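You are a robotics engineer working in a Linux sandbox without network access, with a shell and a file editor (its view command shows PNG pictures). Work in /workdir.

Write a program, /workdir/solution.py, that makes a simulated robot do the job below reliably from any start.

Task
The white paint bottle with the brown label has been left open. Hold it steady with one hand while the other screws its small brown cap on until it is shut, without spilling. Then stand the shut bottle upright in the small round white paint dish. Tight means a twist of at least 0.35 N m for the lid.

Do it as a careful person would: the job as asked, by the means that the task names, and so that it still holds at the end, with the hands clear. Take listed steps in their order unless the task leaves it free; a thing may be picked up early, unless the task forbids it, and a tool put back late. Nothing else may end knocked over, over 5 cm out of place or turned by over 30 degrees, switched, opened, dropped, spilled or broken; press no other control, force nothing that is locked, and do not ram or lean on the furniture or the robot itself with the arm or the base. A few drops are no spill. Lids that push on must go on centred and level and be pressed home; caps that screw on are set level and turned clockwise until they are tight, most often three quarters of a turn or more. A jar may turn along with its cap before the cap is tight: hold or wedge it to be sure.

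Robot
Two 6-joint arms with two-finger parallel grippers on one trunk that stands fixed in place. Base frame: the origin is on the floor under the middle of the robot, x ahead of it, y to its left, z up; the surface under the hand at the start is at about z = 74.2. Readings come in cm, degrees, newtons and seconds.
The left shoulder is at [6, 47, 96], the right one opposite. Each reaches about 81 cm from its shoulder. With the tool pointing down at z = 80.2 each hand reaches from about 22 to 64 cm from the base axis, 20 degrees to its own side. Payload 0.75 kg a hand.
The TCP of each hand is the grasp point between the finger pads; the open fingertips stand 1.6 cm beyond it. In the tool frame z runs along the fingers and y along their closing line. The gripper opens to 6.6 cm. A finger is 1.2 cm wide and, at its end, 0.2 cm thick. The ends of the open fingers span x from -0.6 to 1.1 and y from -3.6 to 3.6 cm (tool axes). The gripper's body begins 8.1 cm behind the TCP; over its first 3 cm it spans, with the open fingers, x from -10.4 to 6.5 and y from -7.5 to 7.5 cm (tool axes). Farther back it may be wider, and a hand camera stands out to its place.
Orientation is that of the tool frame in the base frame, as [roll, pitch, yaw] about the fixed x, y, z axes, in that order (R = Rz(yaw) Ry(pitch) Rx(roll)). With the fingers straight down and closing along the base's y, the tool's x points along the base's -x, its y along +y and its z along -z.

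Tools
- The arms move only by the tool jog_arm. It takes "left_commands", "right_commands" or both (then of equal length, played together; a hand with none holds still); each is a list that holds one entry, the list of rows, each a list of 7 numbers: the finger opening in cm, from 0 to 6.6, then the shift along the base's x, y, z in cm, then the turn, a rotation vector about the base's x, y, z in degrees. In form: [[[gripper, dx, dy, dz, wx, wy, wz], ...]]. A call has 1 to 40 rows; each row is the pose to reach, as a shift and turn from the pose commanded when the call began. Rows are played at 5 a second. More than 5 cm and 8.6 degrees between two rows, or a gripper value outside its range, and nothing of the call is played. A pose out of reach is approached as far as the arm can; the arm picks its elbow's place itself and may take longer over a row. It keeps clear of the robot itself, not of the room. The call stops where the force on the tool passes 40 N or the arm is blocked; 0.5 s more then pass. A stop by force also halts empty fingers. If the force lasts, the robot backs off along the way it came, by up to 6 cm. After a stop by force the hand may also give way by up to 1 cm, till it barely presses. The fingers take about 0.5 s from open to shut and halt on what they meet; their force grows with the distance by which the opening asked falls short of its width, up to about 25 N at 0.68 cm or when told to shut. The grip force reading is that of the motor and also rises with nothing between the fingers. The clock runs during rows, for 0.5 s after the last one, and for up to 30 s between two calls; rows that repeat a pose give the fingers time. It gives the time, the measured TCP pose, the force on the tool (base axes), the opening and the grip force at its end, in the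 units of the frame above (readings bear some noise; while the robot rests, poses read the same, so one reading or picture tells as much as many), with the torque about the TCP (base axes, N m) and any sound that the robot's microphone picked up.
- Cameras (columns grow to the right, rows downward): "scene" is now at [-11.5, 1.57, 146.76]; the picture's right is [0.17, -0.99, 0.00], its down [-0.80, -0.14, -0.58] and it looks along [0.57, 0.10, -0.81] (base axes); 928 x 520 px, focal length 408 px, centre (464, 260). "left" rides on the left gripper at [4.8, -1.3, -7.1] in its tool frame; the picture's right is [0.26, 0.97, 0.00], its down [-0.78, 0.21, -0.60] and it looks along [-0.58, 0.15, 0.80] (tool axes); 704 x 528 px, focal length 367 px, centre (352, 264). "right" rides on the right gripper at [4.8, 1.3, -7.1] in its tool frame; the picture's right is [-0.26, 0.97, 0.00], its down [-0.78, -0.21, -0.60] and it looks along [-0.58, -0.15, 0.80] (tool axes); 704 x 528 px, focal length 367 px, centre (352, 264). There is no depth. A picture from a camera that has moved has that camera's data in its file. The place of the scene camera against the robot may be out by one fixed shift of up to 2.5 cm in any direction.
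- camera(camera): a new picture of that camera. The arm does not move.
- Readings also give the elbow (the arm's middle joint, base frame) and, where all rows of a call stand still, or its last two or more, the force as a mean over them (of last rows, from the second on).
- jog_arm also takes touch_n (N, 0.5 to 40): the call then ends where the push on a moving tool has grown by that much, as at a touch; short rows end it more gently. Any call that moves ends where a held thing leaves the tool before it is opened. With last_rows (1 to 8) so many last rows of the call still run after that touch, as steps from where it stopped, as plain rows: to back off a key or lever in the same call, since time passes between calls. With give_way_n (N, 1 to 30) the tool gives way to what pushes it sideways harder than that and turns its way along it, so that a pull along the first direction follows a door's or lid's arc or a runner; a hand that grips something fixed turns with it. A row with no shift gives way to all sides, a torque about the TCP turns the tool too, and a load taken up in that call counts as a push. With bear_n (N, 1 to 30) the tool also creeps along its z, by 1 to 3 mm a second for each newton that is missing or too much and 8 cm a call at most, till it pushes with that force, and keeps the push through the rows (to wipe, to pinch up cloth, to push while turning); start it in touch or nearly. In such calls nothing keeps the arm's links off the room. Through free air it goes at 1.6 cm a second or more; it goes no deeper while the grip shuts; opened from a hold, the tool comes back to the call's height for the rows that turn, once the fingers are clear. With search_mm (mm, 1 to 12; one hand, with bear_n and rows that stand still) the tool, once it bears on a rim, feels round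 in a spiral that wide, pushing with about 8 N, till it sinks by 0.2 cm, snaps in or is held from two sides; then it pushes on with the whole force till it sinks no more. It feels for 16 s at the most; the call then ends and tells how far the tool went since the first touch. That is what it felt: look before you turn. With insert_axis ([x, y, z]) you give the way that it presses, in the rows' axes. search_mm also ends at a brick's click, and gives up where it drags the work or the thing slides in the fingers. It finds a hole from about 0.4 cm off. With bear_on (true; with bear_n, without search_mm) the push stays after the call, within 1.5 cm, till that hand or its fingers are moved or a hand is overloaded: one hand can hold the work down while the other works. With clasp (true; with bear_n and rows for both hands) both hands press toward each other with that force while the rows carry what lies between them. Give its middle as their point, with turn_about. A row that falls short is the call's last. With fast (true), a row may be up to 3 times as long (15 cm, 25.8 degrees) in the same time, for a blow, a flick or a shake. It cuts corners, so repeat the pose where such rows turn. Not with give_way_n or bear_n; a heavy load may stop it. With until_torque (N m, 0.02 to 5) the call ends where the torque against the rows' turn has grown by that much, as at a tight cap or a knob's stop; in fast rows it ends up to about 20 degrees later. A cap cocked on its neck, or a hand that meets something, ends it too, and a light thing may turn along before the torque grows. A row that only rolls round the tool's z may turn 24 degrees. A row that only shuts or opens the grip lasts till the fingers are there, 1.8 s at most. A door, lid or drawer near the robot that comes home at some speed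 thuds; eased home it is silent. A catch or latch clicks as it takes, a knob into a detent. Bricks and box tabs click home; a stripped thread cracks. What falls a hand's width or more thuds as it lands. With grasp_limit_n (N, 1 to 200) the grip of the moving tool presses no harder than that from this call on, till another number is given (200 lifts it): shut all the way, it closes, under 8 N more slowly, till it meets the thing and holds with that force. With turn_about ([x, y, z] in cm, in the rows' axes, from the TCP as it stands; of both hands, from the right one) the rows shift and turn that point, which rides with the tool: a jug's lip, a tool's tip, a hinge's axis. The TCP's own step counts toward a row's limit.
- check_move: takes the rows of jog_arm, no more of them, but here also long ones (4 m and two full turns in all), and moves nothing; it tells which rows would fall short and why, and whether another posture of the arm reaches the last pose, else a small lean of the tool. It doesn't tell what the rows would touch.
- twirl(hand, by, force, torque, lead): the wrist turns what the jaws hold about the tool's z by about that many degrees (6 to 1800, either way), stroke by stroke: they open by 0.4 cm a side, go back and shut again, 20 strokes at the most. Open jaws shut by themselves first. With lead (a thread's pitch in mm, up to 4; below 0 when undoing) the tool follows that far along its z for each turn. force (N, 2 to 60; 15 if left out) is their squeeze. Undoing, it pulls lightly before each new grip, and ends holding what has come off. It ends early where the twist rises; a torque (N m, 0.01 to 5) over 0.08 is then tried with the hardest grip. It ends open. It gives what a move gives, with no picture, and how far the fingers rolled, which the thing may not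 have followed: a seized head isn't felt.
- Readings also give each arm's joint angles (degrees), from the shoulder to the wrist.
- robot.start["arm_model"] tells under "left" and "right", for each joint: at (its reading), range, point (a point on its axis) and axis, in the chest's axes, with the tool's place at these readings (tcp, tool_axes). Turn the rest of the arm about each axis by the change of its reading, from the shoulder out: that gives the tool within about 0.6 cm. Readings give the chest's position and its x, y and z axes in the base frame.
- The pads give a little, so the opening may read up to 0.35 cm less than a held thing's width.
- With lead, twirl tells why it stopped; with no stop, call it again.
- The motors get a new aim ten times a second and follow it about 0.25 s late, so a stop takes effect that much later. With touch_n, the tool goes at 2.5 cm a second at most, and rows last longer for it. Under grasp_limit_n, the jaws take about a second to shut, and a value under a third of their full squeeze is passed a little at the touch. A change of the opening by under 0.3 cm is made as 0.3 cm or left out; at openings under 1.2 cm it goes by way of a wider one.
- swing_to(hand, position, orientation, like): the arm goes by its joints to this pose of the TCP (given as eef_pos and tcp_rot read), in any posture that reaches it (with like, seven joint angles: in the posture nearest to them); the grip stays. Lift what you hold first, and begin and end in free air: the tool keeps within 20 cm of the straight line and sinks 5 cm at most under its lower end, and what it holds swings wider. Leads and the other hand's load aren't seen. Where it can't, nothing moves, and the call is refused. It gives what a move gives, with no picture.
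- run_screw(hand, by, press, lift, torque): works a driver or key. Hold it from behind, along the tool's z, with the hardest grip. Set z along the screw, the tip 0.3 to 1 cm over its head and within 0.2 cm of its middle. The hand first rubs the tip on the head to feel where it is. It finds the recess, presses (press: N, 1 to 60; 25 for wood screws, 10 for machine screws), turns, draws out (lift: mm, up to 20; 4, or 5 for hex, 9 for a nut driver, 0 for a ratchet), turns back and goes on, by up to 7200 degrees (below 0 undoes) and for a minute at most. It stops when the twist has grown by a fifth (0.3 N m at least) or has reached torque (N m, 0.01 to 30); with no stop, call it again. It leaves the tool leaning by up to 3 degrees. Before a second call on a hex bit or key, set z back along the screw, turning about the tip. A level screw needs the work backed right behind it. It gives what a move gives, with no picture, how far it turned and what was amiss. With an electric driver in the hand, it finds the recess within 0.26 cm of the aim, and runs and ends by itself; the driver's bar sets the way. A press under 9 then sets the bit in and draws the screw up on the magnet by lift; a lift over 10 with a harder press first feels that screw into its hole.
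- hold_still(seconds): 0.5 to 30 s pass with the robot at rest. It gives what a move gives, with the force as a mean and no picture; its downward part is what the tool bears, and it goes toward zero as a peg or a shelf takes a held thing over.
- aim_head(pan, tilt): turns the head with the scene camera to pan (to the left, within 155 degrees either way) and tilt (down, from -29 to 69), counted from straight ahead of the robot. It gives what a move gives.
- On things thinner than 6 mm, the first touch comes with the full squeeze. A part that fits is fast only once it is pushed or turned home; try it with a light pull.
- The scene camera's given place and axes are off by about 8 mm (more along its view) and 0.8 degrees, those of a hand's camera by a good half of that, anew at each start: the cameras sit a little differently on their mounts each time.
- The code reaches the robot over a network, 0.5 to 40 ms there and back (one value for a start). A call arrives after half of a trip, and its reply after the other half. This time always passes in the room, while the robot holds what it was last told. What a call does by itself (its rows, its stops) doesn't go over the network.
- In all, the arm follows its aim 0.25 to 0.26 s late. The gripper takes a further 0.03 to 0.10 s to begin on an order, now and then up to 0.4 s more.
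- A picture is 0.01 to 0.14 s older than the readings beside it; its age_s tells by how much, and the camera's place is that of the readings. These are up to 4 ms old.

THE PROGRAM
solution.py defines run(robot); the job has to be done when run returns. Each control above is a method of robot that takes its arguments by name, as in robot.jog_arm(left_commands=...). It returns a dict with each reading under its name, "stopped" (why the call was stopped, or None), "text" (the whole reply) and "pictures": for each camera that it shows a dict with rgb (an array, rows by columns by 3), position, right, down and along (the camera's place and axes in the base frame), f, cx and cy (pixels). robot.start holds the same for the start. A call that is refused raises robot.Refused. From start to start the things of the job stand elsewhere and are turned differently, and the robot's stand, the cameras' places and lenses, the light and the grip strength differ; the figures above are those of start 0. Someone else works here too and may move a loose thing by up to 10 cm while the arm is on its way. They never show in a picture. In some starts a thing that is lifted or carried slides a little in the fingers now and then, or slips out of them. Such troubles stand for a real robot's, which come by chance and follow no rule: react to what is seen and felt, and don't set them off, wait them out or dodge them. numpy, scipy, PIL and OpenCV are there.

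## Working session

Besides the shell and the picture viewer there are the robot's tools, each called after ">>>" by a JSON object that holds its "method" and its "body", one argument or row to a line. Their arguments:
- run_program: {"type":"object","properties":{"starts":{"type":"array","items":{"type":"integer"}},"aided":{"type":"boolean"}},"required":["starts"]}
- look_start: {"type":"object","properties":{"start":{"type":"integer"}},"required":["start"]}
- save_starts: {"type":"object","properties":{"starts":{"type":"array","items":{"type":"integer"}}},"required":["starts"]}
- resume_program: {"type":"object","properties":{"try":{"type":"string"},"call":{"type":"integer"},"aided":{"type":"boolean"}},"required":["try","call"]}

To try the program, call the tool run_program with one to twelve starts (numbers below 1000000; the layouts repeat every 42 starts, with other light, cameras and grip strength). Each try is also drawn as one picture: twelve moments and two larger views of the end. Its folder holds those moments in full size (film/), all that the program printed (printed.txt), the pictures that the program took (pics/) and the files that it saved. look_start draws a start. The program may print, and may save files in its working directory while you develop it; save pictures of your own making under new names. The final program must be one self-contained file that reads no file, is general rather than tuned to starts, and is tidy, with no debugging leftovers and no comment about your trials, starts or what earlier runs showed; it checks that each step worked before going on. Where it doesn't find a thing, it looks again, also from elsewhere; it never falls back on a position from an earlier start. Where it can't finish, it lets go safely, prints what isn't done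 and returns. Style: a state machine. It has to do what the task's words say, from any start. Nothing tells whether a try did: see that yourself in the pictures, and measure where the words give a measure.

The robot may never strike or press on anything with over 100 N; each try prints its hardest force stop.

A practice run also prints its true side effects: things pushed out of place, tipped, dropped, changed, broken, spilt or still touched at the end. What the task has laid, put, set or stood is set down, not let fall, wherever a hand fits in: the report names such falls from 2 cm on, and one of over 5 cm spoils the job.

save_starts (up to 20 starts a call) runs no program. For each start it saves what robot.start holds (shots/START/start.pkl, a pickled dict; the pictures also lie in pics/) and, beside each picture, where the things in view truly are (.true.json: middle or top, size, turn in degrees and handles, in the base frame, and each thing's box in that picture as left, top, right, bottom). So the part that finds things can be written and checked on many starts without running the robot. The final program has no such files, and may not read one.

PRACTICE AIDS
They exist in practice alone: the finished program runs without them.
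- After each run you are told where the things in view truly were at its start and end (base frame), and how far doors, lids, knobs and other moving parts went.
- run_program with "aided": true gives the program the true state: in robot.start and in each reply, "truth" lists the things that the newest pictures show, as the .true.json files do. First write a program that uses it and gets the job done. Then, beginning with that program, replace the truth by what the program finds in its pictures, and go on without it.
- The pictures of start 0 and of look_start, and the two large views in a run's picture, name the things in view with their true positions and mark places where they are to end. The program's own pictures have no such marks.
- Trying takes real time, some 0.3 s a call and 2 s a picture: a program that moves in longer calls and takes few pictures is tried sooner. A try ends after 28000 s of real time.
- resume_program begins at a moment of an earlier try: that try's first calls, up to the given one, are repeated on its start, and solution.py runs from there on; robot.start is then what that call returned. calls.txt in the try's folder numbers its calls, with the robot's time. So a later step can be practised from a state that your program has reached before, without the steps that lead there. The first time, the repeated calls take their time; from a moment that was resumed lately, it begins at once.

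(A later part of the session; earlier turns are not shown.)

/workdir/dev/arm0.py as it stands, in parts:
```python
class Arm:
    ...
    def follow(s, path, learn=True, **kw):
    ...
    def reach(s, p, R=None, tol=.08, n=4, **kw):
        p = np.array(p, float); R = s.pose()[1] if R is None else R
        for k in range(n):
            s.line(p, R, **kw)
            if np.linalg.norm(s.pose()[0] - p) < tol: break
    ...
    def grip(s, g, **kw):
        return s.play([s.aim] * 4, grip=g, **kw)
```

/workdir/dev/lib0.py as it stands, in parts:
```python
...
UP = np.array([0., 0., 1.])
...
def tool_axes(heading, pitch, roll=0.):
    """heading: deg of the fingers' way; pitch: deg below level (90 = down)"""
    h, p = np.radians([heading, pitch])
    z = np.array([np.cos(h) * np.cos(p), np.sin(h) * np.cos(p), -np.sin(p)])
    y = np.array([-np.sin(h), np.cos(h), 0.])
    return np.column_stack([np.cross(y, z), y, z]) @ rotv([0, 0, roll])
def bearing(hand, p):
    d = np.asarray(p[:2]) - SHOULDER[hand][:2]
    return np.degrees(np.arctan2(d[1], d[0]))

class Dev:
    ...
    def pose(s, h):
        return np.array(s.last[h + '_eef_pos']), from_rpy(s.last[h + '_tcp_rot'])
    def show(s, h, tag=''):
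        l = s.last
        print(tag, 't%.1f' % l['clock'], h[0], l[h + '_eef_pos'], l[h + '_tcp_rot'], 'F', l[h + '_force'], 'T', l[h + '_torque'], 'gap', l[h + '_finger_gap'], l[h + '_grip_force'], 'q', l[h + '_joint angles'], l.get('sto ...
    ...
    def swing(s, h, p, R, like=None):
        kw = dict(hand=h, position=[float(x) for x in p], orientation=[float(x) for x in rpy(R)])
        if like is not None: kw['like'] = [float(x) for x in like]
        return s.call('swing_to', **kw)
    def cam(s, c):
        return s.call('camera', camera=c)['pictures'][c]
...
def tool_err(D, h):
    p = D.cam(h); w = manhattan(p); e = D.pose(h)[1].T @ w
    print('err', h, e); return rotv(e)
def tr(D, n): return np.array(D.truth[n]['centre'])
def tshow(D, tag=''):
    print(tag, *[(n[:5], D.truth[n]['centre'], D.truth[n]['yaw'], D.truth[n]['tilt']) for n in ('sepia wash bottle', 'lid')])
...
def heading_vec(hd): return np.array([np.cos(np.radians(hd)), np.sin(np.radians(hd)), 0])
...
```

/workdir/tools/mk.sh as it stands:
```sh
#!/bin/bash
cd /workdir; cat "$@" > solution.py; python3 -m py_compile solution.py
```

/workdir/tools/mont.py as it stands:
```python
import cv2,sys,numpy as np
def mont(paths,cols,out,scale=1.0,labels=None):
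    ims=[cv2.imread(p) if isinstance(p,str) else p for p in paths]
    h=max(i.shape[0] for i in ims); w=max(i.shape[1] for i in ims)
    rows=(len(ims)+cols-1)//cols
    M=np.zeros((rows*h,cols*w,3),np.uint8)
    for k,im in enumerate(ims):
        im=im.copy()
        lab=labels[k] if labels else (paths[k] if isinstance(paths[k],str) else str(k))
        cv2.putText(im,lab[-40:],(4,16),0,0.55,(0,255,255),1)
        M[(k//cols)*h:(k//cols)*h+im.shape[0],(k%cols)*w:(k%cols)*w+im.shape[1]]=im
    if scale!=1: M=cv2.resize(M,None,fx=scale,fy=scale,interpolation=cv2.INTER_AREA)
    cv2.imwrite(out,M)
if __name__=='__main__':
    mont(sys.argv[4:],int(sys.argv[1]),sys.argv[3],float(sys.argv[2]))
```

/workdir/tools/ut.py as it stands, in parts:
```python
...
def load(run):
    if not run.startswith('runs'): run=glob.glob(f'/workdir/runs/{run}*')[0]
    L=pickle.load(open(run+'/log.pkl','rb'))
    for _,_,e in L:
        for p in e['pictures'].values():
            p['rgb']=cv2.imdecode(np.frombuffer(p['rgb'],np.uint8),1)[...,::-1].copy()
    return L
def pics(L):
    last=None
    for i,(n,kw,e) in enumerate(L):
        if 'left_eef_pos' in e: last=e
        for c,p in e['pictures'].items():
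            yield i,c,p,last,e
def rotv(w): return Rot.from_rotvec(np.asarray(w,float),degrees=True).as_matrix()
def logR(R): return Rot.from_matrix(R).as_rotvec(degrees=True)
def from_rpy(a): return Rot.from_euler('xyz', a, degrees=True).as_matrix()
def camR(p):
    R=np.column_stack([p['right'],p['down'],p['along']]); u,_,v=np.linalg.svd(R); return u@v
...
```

View /workdir/view/a.png

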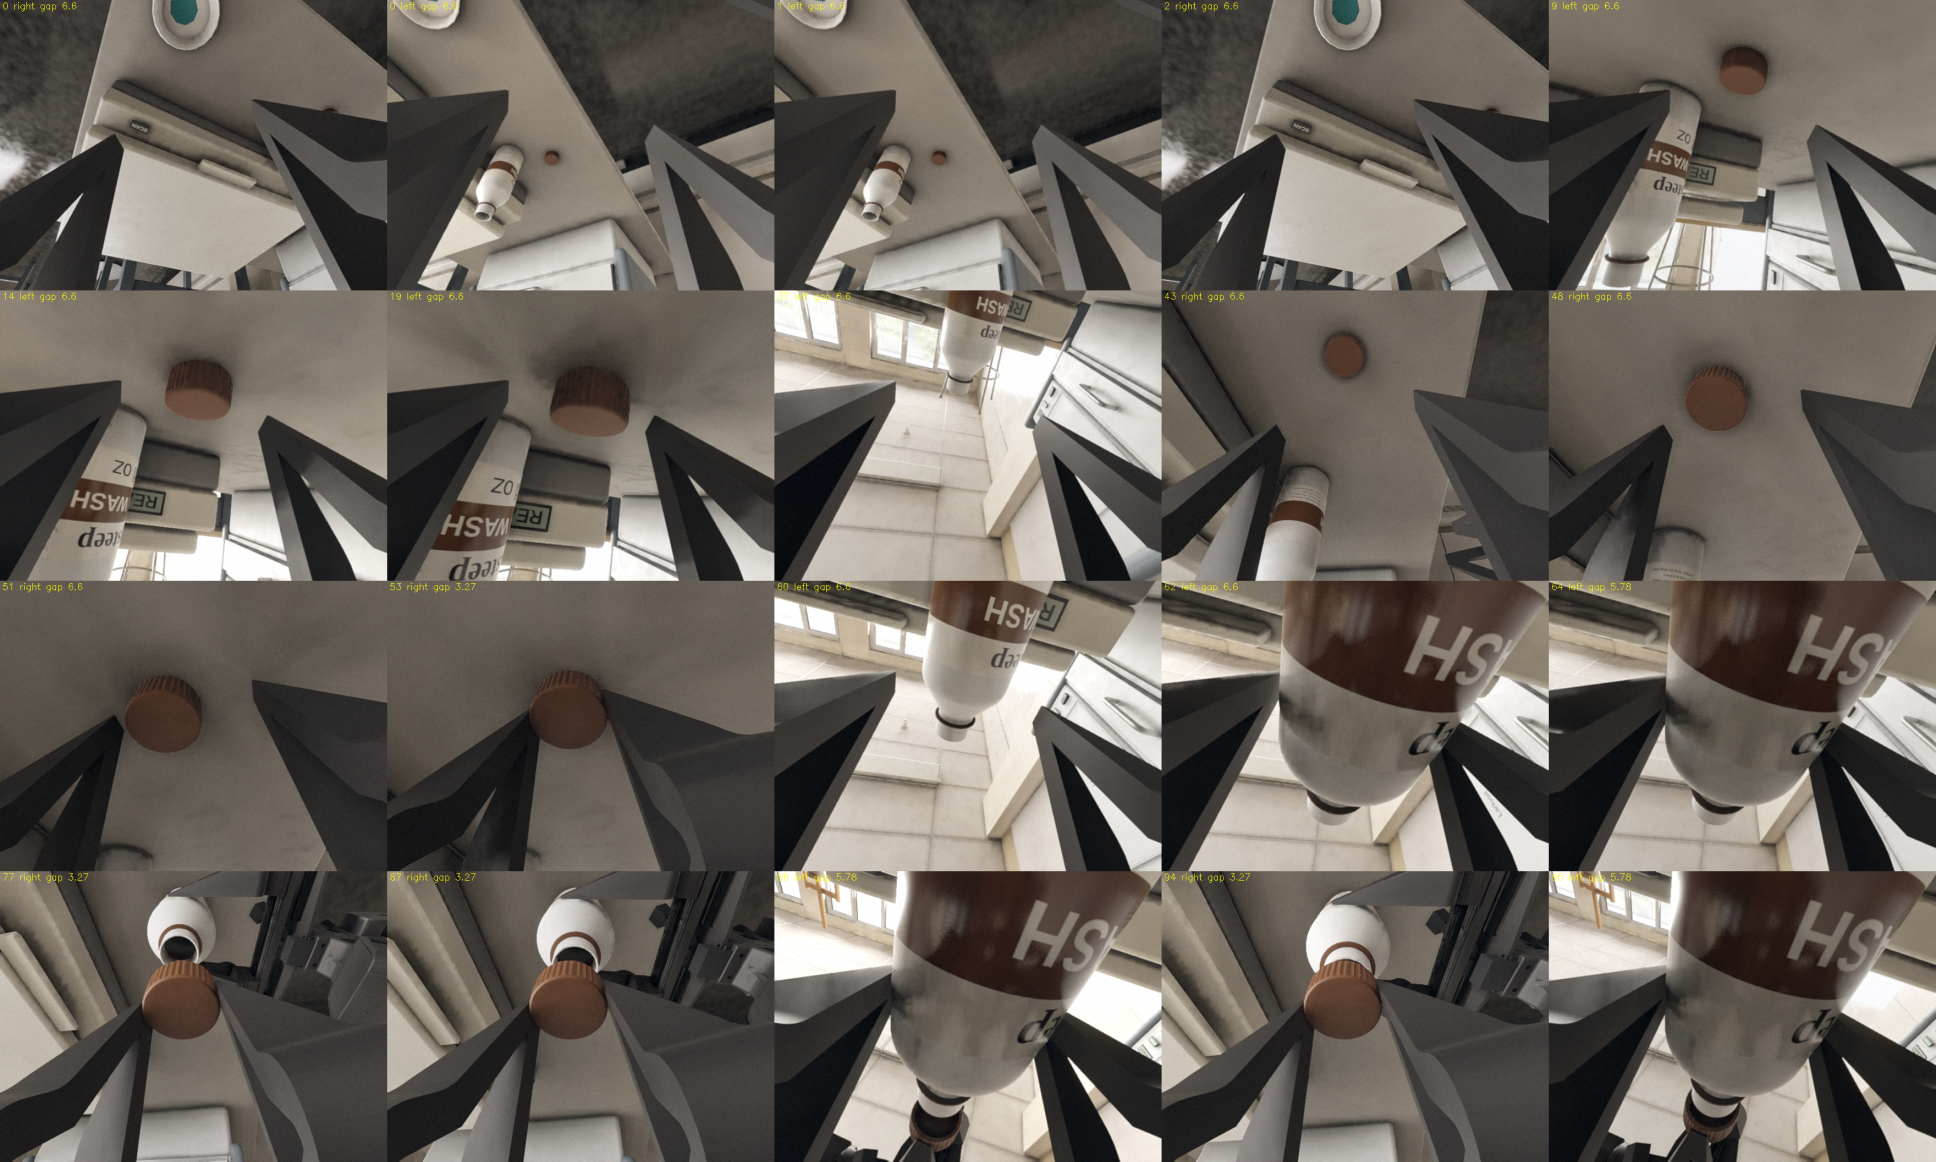

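```bash
cd /workdir; python3 - <<'E'
import sys; sys.path.insert(0,'tools')
from ut import *
L=load('007')
P={i:(c,p,last) for i,c,p,last,e in pics(L) if c!='scene'}
def en(i):
    c,p,last=P[i]; im=(255*(p['rgb'][...,::-1]/255.)**.5).astype(np.uint8)
    R=from_rpy(last[c+'_tcp_rot']); print(i,c,R.T@(np.array(p['position'])-last[c+'_eef_pos']), (R.T@camR(p)).T.round(4).tolist(),p['f'],p['cx'],p['cy'],[k for k in p])
    return cv2.resize(im,None,fx=1.4,fy=1.4,interpolation=cv2.INTER_CUBIC)
mont([en(37),en(14),en(48),en(87)],2,'view/a.png',1)
E
```

```text
37 left [ 4.74 -1.24 -6.98] [[0.2547, 0.967, -0.0016], [-0.7757, 0.2033, -0.5975], [-0.5774, 0.1534, 0.8019]] 367.0 352.0 264.0 ['position', 'right', 'down', 'along', 'f', 'cx', 'cy', 'age_s', 'rgb']
14 left [ 4.68 -1.23 -7.06] [[0.2554, 0.9668, -0.0012], [-0.7758, 0.2042, -0.5971], [-0.577, 0.1534, 0.8022]] 367.0 352.0 264.0 ['position', 'right', 'down', 'along', 'f', 'cx', 'cy', 'age_s', 'rgb']
48 right [ 4.78  1.31 -7.15] [[-0.2546, 0.967, 0.0], [-0.7756, -0.2042, -0.5973], [-0.5776, -0.1521, 0.802]] 367.0 352.0 264.0 ['position', 'right', 'down', 'along', 'f', 'cx', 'cy', 'age_s', 'rgb']
87 right [ 4.8   1.33 -7.12] [[-0.2557, 0.9667, 0.0005], [-0.7753, -0.2048, -0.5975], [-0.5775, -0.1532, 0.8019]] 367.0 352.0 264.0 ['position', 'right', 'down', 'along', 'f', 'cx', 'cy', 'age_s', 'rgb']
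```

View /workdir/view/a.png

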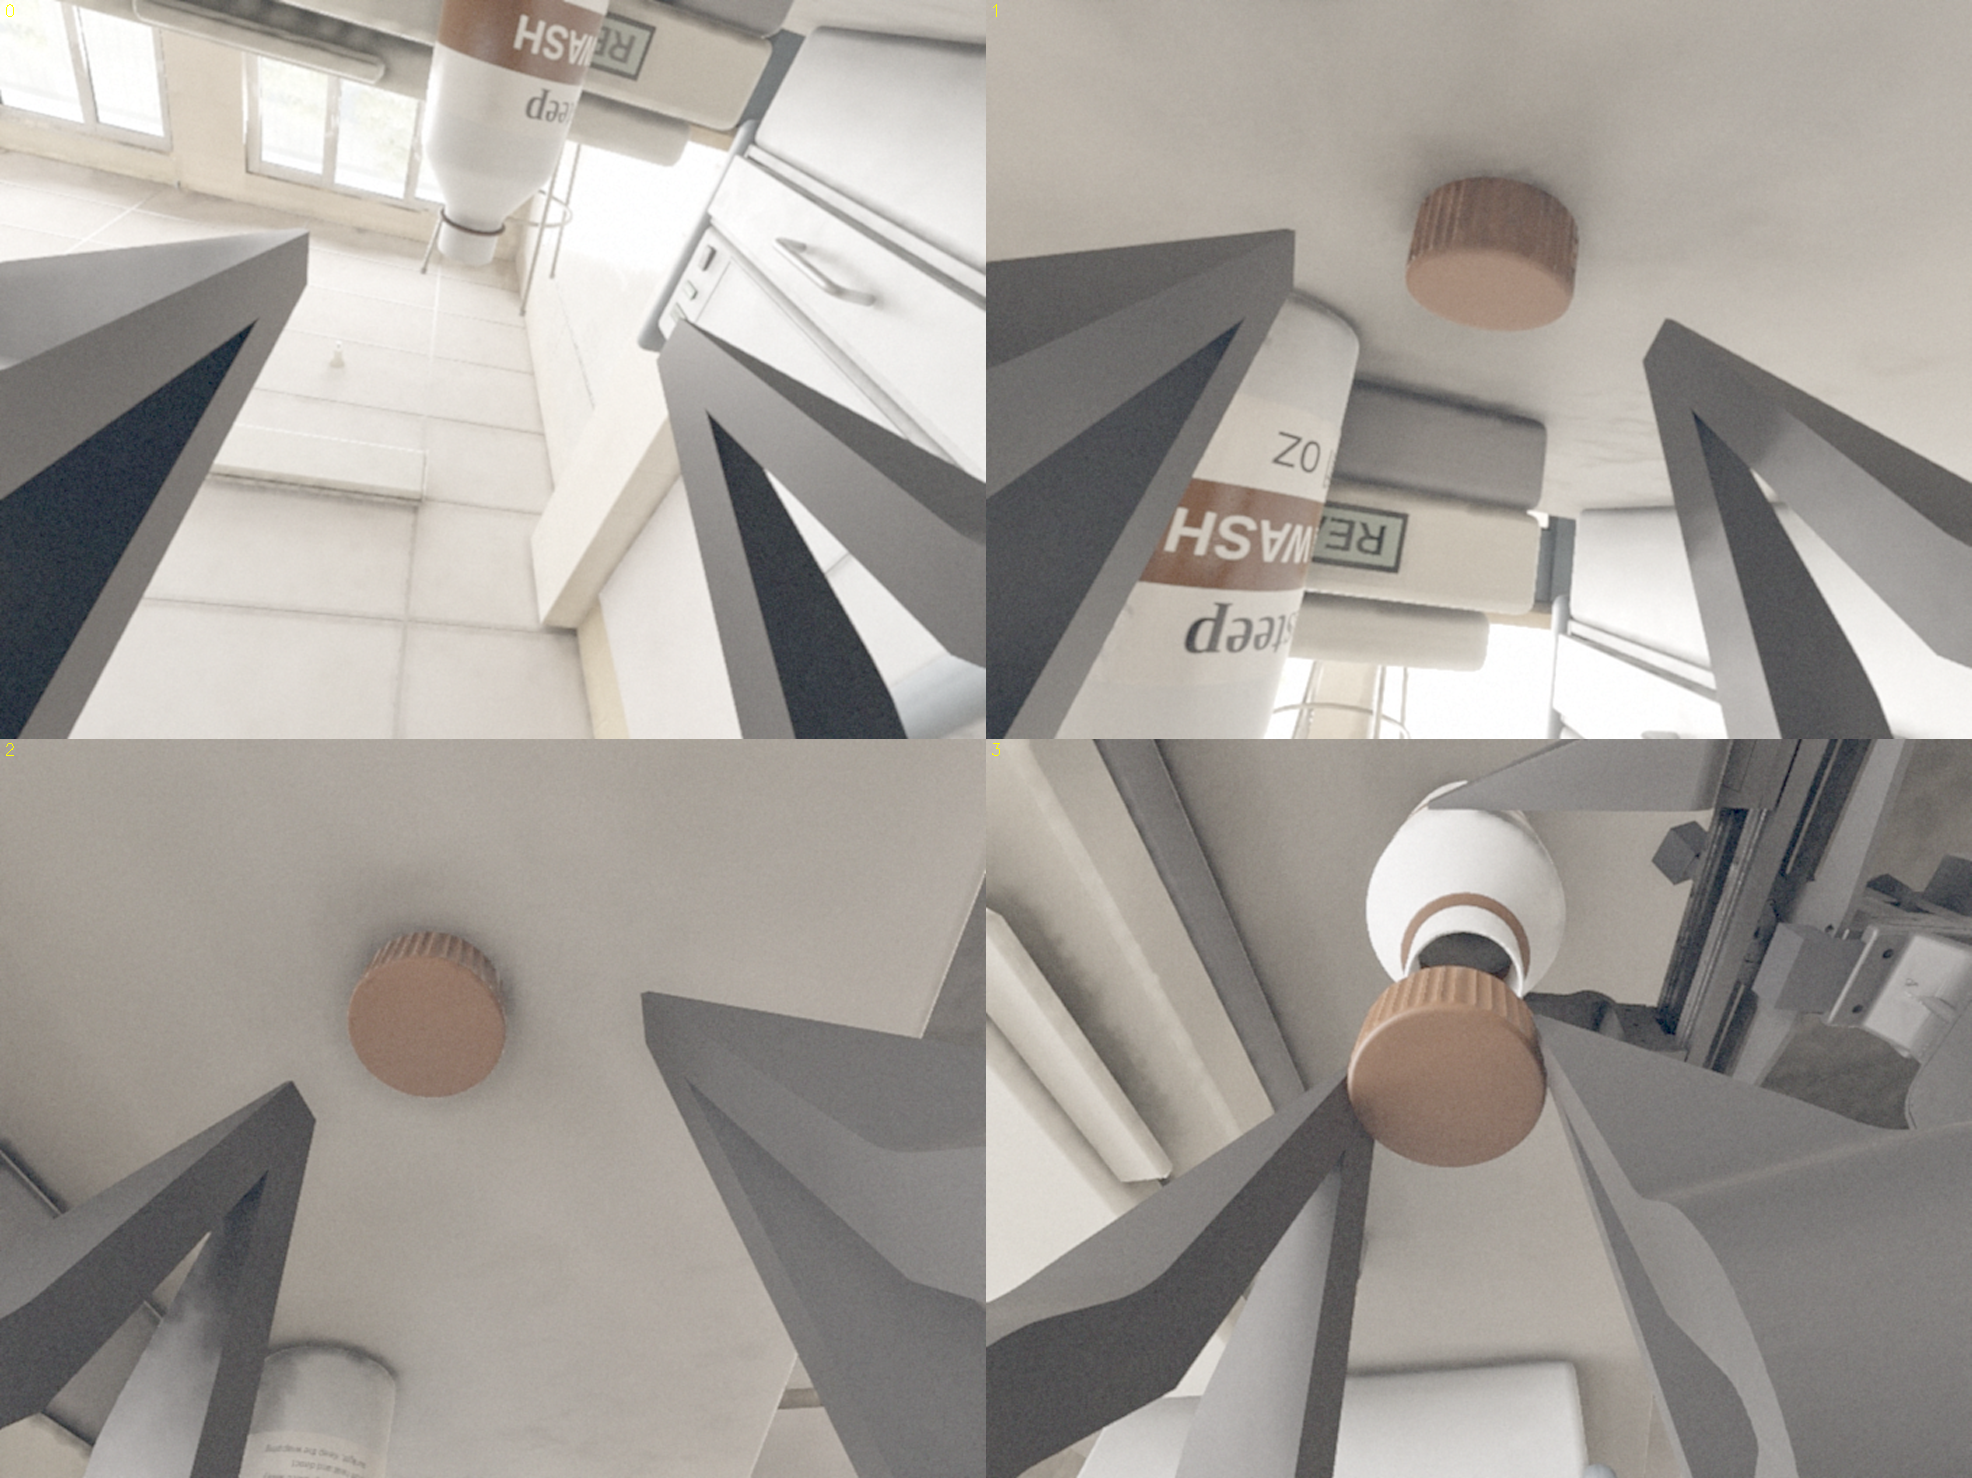

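```bash
cd /workdir; cat > tools/f1.py <<'E'
import sys; sys.path.insert(0,'tools')
from ut import *
# mean camera mount from all starts
M={'left':[], 'right':[]}; F=[]
for s in range(46):
    d=pickle.load(open(f'shots/{s}/start.pkl','rb'))
    for c in M:
        p=d['pictures'][c]; R=from_rpy(d[c+'_tcp_rot'])
        M[c].append(np.r_[R.T@(np.array(p['position'])-d[c+'_eef_pos']), logR(R.T@camR(p)), p['f']])
    F.append(d['pictures']['scene']['f'])
for c in M: print(c,np.mean(M[c],0).round(3).tolist(),np.std(M[c],0))
print(np.unique(F))
Rc=rotv(np.mean(M['left'],0)[3:6]); t0=np.mean(M['left'],0)[:3]
obs=np.array([(219.3,165.7),(219.3,204.3),(487,228),(471,258.6)])
def proj(P,t): 
    q=(P-t)@Rc; return np.array([351.5,263.5])+367*q[:,:2]/q[:,2:]
for g in (3.3,3.4):
    f=lambda v:(proj(np.array([[.6,-g,1.6],[-.6,-g,1.6],[.6,g,1.6],[-.6,g,1.6]]),v)-obs).ravel()
    r=least_squares(f,t0); print(g,r.x,r.fun)
    f=lambda v:(proj(np.array([[v[3],-g,1.6],[-v[3],-g,1.6+v[4]],[v[3],g,1.6],[-v[3],g,1.6+v[4]]]),v[:3])-obs).ravel()
    r=least_squares(f,np.r_[t0,.6,0]); print(g,r.x,r.fun)
E
python3 tools/f1.py; python3 - <<'E'
import sys; sys.path.insert(0,'/workdir/tools')
from ut import *
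ims=[];lab=[]
for s in range(0,24,2):
    for c in ('left','right'):
        ims.append(f'/workdir/shots/{s}/pics/000_{c}.png'); lab.append(f'{s} {c}')
mont(ims,6,'/workdir/view/a.png',.47,lab)
E
```

```text
left [4.802, -1.272, -7.161, -31.161, -23.98, 72.436, 367.0] [0.12 0.09 0.02 0.05 0.05 0.06 0.  ]
right [4.799, 1.276, -7.142, -25.676, -33.378, 100.794, 367.0] [0.05 0.04 0.04 0.06 0.06 0.06 0.  ]
[311.6 312.  313.4 318.1 319.1 319.3 321.9 322.6 324.5 326.1 326.8 329.9 330.2 332.2 337.8 343.6 344.8 346.3 347.8 348.2 351.8 359.6 373.2 373.5 373.8 375.7 376.2 377.9 378.4 386.1 389.6 391.4 398.
 398.5 401.4 405.2 408.5 414.9 415.2 417.5 419.7 422.9 429.4 430.5 431.4]
3.3 [ 4.32 -1.26 -6.4 ] [ 2.07 -4.56 -0.46  2.96  1.38 -1.99 -3.47  4.34]
3.3 [ 4.29 -1.26 -6.36  0.49 -0.  ] [ 1.25 -0.81 -0.83 -1.35  0.29  1.27 -0.88  1.12]
3.4 [ 4.45 -1.3  -6.63] [ 1.92 -3.96 -0.53  2.25  1.23 -1.46 -3.04  3.82]
3.4 [ 4.42 -1.29 -6.6   0.51 -0.  ] [ 1.25 -0.81 -0.83 -1.35  0.29  1.27 -0.88  1.12]
```

View /workdir/view/a.png

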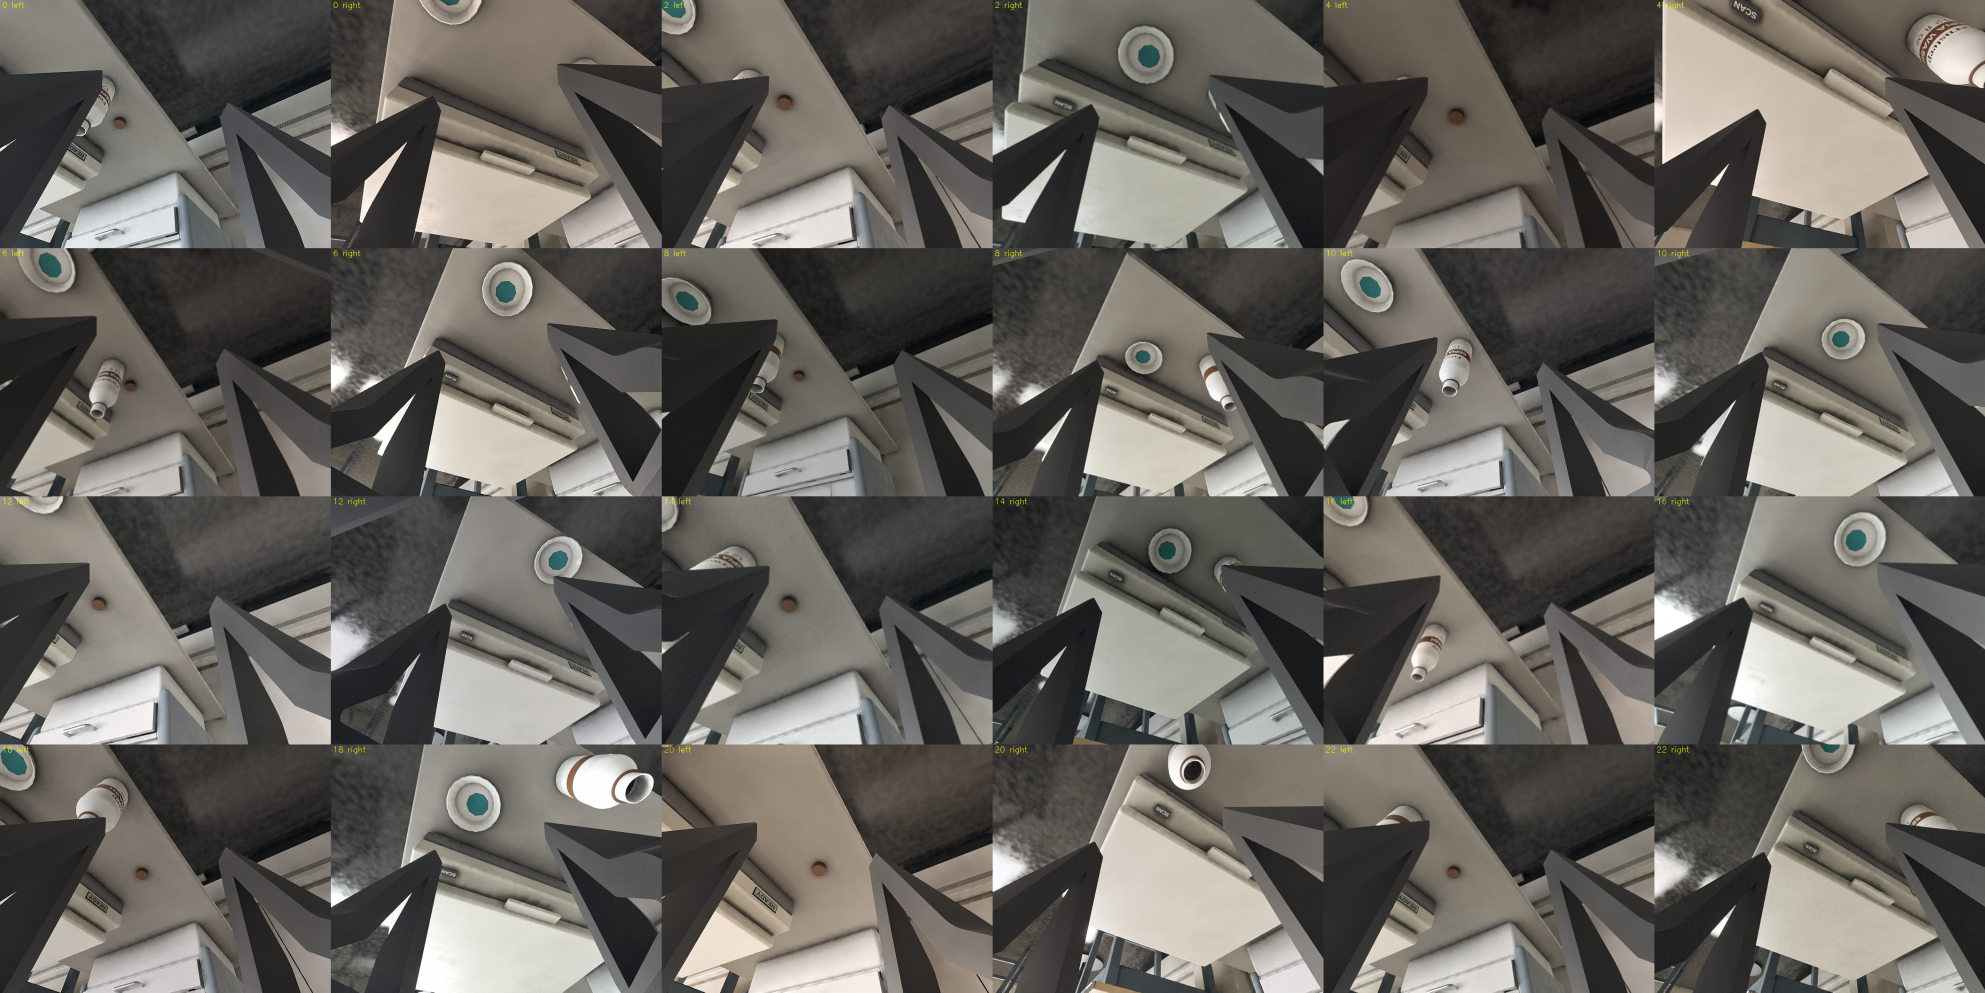

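```bash
cd /workdir; cat > dev/e7.py <<'E'
B = 'sepia wash bottle'
def body(D):
    L, Rt = Arm(D, 'left'), Arm(D, 'right'); L.verbose = Rt.verbose = False
    L.E = tool_err(D, 'left'); Rt.E = tool_err(D, 'right')
    b = tr(D, B); c = tr(D, 'lid')
    Rt.swing((30, -30, 108), tool_axes(bearing('right', (30, -30)), 80))
    R = tool_axes(bearing('left', c), 55); z = R[:, 2]
    L.swing(c - 12 * z + [0, 0, 14], R); D.cam('left')
    L.reach(c - 8 * z, R); L.E = tool_err(D, 'left')
    L.reach(c - 3 * z, R); D.cam('left')
    L.reach(c - .8 * z + [0, 0, .3], R, step=.7); D.cam('left'); tshow(D)
    L.grip(0); D.show('left'); tshow(D); D.cam('left')
    L.reach(L.pose()[0] + [0, 0, 22], R, n=1); R2 = tool_axes(bearing('left', b), 55)
    L.reach(b + [0, 0, 14], R2); L.E = tool_err(D, 'left'); tshow(D)
    hd = bearing('right', b); p = b - 12 * heading_vec(hd) + [0, 0, 11]
    Rt.reach(p + [0, 0, 8], tool_axes(hd, 55), n=1); Rt.reach(p, tool_axes(hd, 55)); Rt.E = tool_err(D, 'right')
    u = heading_vec(bearing('left', b)); v = np.cross(UP, u)
    def go(off, hgt):
        for k in range(4):
            e = tr(D, B) + [0, 0, 9.2 + hgt] + off - tr(D, 'lid')
            if k and np.abs(e[:2]).max() < .06: break
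            L.reach(L.pose()[0] + e, R2, tol=.04, n=2)
    go(0, 2); D.cam('left'); D.cam('right')
    for off in (0 * u, .15 * u, .15 * v, -.25 * u, -.25 * v, .35 * v):
        go(off, .5); a = tr(D, 'lid') - tr(D, B); D.cam('left'); D.cam('right')
        out = []
        for k in range(4):
            q = L.q(); q[1] += .42; L.follow([q], learn=False); out.append(tr(D, 'lid') - tr(D, B))
        print('off', off, 'at', a, '->', *out, 'tilt', D.truth['lid']['tilt'], D.truth[B]['tilt'], 'B', tr(D, B))
        D.cam('left'); D.cam('right')
        q = L.q(); q[1] -= 2; L.follow([q], learn=False)
E
tools/mk.sh dev/lib0.py dev/arm0.py dev/e7.py
```

```text
(no output)
```

>>> {"method": "run_program", "body": {
  "starts": [1],
  "aided": true
}}

```text
start 1: the program ran to its end; ended at 141 s after 134 calls; force stops 0; side effects: wash bottle/cap is still touched; picture: runs/013_start1/film.png
truly, at the start (base frame, cm): sepia wash bottle middle [44.3, -7.2, 82.6], turned 82.0 degrees; paint dish middle [30.1, -13.9, 75.4], turned 178.0 degrees; flatbed scanner scan button middle [40.4, -26.3, 83.5], slid to -0.0 (shut 0.0, open 0.2); lid middle [54.4, 9.2, 75.0], turned -45.0 degrees; scanner lid middle [67.8, -28.2, 85.0], turned to -0.0 degrees (shut 0.0, open 80.0)
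truly, at the end (base frame, cm): sepia wash bottle middle [44.3, -7.2, 82.6], turned 82.0 degrees; paint dish middle [30.1, -13.9, 75.4], turned 178.0 degrees; lid middle [44.4, -7.4, 93.5], turned -61.0 degrees; flatbed scanner scan button middle [40.4, -26.3, 83.5], slid to -0.0 (shut 0.0, open 0.2); scanner lid middle [67.8, -28.2, 85.0], turned to -0.0 degrees (shut 0.0, open 80.0)
truly, parts that move: flatbed scanner scan button slides from 0 (shut) to 2 (open) mm: -0 at the start, -0 to -0 on the way, -0 at the end; scanner lid turns from 0 (shut) to 80 (open) degrees: -0 at the start, -0 to -0 on the way, -0 at the end
err left [-0.63 -0.11 -3.35]
err right [0.02 2.04 0.11]
err left [-0.19  0.16 -3.07]
 ('sepia', [44.3, -7.2, 82.6], 82.0, 0) ('lid', [54.4, 9.2, 75.0], -45.0, 0)
 t22.6 l [54.19, 9.53, 76.07] [178.0, 35.3, 138.4] F [1.6, -1.2, 0.4] T [-0.25, -0.27, 0.02] gap 3.24 30.8 q [37.8, 48.3, 0.0, 81.2, 0.5, 15.2, -3.6] None
 ('sepia', [44.3, -7.2, 82.6], 82.0, 0) ('lid', [54.5, 9.3, 75.0], -45.0, 0)
err left [-0.19  0.2  -3.07]
 ('sepia', [44.3, -7.2, 82.6], 82.0, 0) ('lid', [44.6, -7.5, 95.5], -62.0, 0)
err right [-0.7   1.61  1.25]
off [ 0. -0.  0.] at [ 0.  0. 10.] -> [0.  0.  9.5] [0. 0. 9.] [0.1 0.  8.4] [0.  0.  8.4] tilt 4 0 B [44.3 -7.2 82.6]
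off [ 0.09 -0.12  0.  ] at [ 0.1 -0.1  9.7] -> [ 0.2 -0.1  9.4] [ 0.2 -0.1  9.2] [ 0.2 -0.2  9.2] [ 0.2 -0.2  9.2] tilt 4 0 B [44.3 -7.2 82.6]
off [ 0.12  0.09 -0.  ] at [0.1 0.2 9.6] -> [0.2 0.2 9.3] [0.2 0.1 9.3] [0.2 0.1 9.3] [0.2 0.1 9.4] tilt 4 0 B [44.3 -7.2 82.6]
off [-0.14  0.2  -0.  ] at [-0.1  0.2  9.8] -> [-0.1  0.2  9.3] [0.  0.2 9.3] [0.  0.1 9.3] [0.1 0.1 9.3] tilt 3 0 B [44.3 -7.3 82.6]
off [-0.2  -0.14  0.  ] at [-0.2 -0.2  9.7] -> [-0.3 -0.2  9.3] [-0.3 -0.2  9.3] [-0.4 -0.2  9.3] [-0.4 -0.2  9.3] tilt 4 0 B [44.3 -7.2 82.6]
off [ 0.29  0.2  -0.  ] at [ 0.2 -0.1  9.6] -> [ 0.1 -0.1  9.2] [0.  0.  9.4] [0. 0. 9.] [0.  0.  8.7] tilt 5 0 B [44.3 -7.2 82.6]
```

```bash
cd /workdir; python3 - <<'E'
import sys; sys.path.insert(0,'tools')
from ut import *
L=load('013')
ims=[];lab=[]
for i,c,p,last,e in pics(L):
    if c!='scene' and i>2:
        ims.append(p['rgb'][...,::-1].copy()); t={x['name']:x for x in last['truth']}; lab.append(f"{i} {c} {t['lid']['centre'] if 'lid' in t else ''} {t['lid']['tilt'] if 'lid' in t else ''}")
print(len(ims))
mont(ims[3:15],4,'view/a.png',.7,lab[3:])
for i,(n,kw,e) in enumerate(L):
    if 'left_eef_pos' in e and 15<i<45:
        t={x['name']:x for x in e['truth']}
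        if 'lid' in t: print(i,e['left_eef_pos'],e['left_tcp_rot'],e['left_finger_gap'],t['lid']['centre'],t['lid']['tilt'])
E
```

```text
33
16 [54.0, 9.51, 76.11] [177.8, 35.2, 138.1] 6.6 [54.4, 9.2, 75.0] 0
17 [54.09, 9.34, 76.12] [178.0, 35.3, 137.9] 6.6 [54.4, 9.2, 75.0] 0
18 [54.13, 9.39, 76.08] [177.9, 35.6, 138.0] 6.6 [54.4, 9.2, 75.0] 0
19 [54.13, 9.41, 76.07] [177.8, 35.3, 137.8] 6.6 [54.4, 9.2, 75.0] 0
21 [54.19, 9.53, 76.07] [178.0, 35.3, 138.4] 3.24 [54.5, 9.3, 75.0] 0
23 [54.17, 9.67, 97.85] [178.1, 34.7, 139.1] 3.24 [54.5, 9.5, 96.7] 1
24 [44.36, -7.25, 96.06] [178.6, 34.9, 122.4] 3.24 [44.6, -7.6, 95.0] 1
25 [44.31, -7.24, 96.06] [178.2, 34.8, 121.8] 3.24 [44.6, -7.5, 95.0] 1
26 [44.2, -7.14, 96.67] [178.4, 34.8, 121.9] 3.24 [44.4, -7.4, 95.6] 1
27 [44.26, -7.17, 96.55] [177.7, 35.1, 121.0] 3.24 [44.6, -7.5, 95.5] 0
29 [44.24, -7.19, 96.5] [177.9, 35.1, 121.1] 3.24 [44.5, -7.5, 95.4] 0
30 [44.25, -7.18, 96.51] [177.9, 35.2, 121.2] 3.24 [44.5, -7.5, 95.4] 0
31 [44.25, -7.17, 96.52] [177.9, 35.2, 121.2] 3.24 [44.5, -7.5, 95.4] 0
32 [44.25, -7.17, 96.52] [177.9, 35.2, 121.2] 3.24 [44.5, -7.5, 95.4] 0
33 [44.25, -7.17, 96.53] [177.9, 35.2, 121.2] 3.24 [44.6, -7.5, 95.5] 0
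35 [44.04, -6.9, 95.0] [178.4, 35.2, 122.3] 3.24 [44.3, -7.2, 93.9] 4
36 [43.89, -6.75, 94.81] [177.9, 35.1, 121.2] 3.24 [44.2, -7.1, 93.7] 4
37 [43.95, -6.85, 95.02] [178.2, 35.3, 121.8] 3.24 [44.2, -7.1, 93.9] 4
38 [43.9, -6.91, 94.85] [178.2, 34.9, 121.3] 3.24 [44.2, -7.2, 93.8] 4
39 [44.02, -6.87, 94.92] [178.0, 35.1, 121.6] 3.24 [44.3, -7.2, 93.8] 4
40 [43.94, -6.9, 94.74] [177.8, 34.9, 121.2] 3.24 [44.2, -7.2, 93.7] 4
41 [44.05, -6.95, 94.87] [178.1, 35.4, 121.6] 3.24 [44.3, -7.2, 93.8] 3
42 [44.06, -6.98, 94.93] [178.0, 35.3, 121.5] 3.24 [44.3, -7.2, 93.8] 4
```

View /workdir/view/a.png

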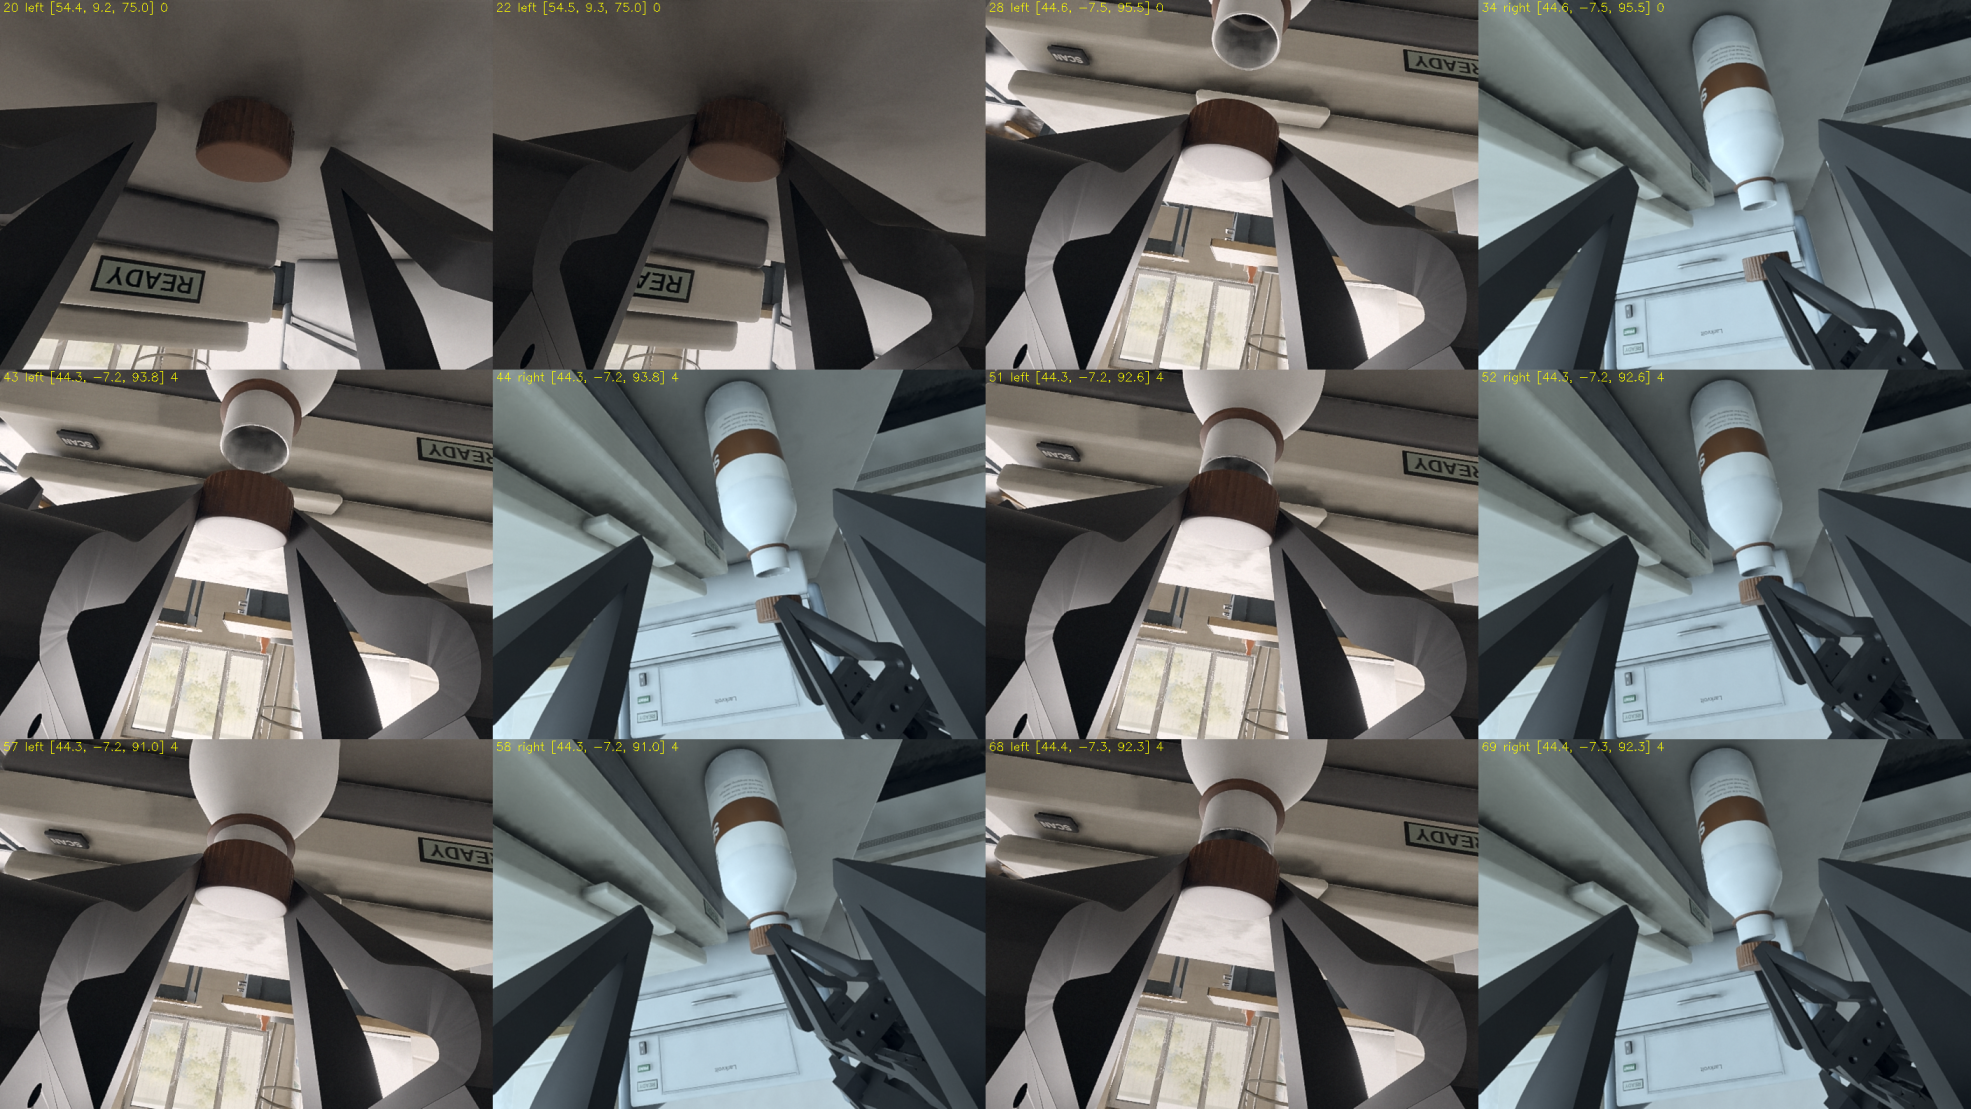

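```bash
cd /workdir; python3 - <<'E'
import sys; sys.path.insert(0,'tools')
from ut import *
def crop(im,x,y,w,s): 
    im=cv2.copyMakeBorder(im,w,w,w,w,0)
    return cv2.resize(im[y:y+2*w,x:x+2*w],(s,s),interpolation=cv2.INTER_CUBIC)
a=cv2.imread('shots/6/pics/000_right.png'); b=cv2.imread('shots/18/pics/000_right.png'); c=cv2.imread('shots/10/pics/000_left.png')
L=load('013'); P={i:p['rgb'][...,::-1].copy() for i,c_,p,last,e in pics(L)}
g=lambda im:(255*(im/255.)**.6).astype(np.uint8)
mont([crop(a,375,88,80,640),crop(b,303,125,80,640),crop(c,92,80,80,640),crop(g(P[43]),360,130,130,640),crop(P[44],380,180,180,640),crop(g(P[20]),350,200,110,640)],3,'view/a.png',1)
import json
print({tuple(t['size']) for s in range(46) for t in json.load(open(f'shots/{s}/pics/000_scene.true.json'))['things'] if 'size' in t})
print({tuple(t['foot_top_z']) for s in range(46) for t in json.load(open(f'shots/{s}/pics/000_scene.true.json'))['things'] if 'size' in t})
E
```

```text
{(10.0, 9.8, 2.3), (6.2, 6.2, 16.8), (3.4, 3.4, 1.6)}
{(74.2, 91.0), (74.2, 76.5), (74.2, 75.8)}
```

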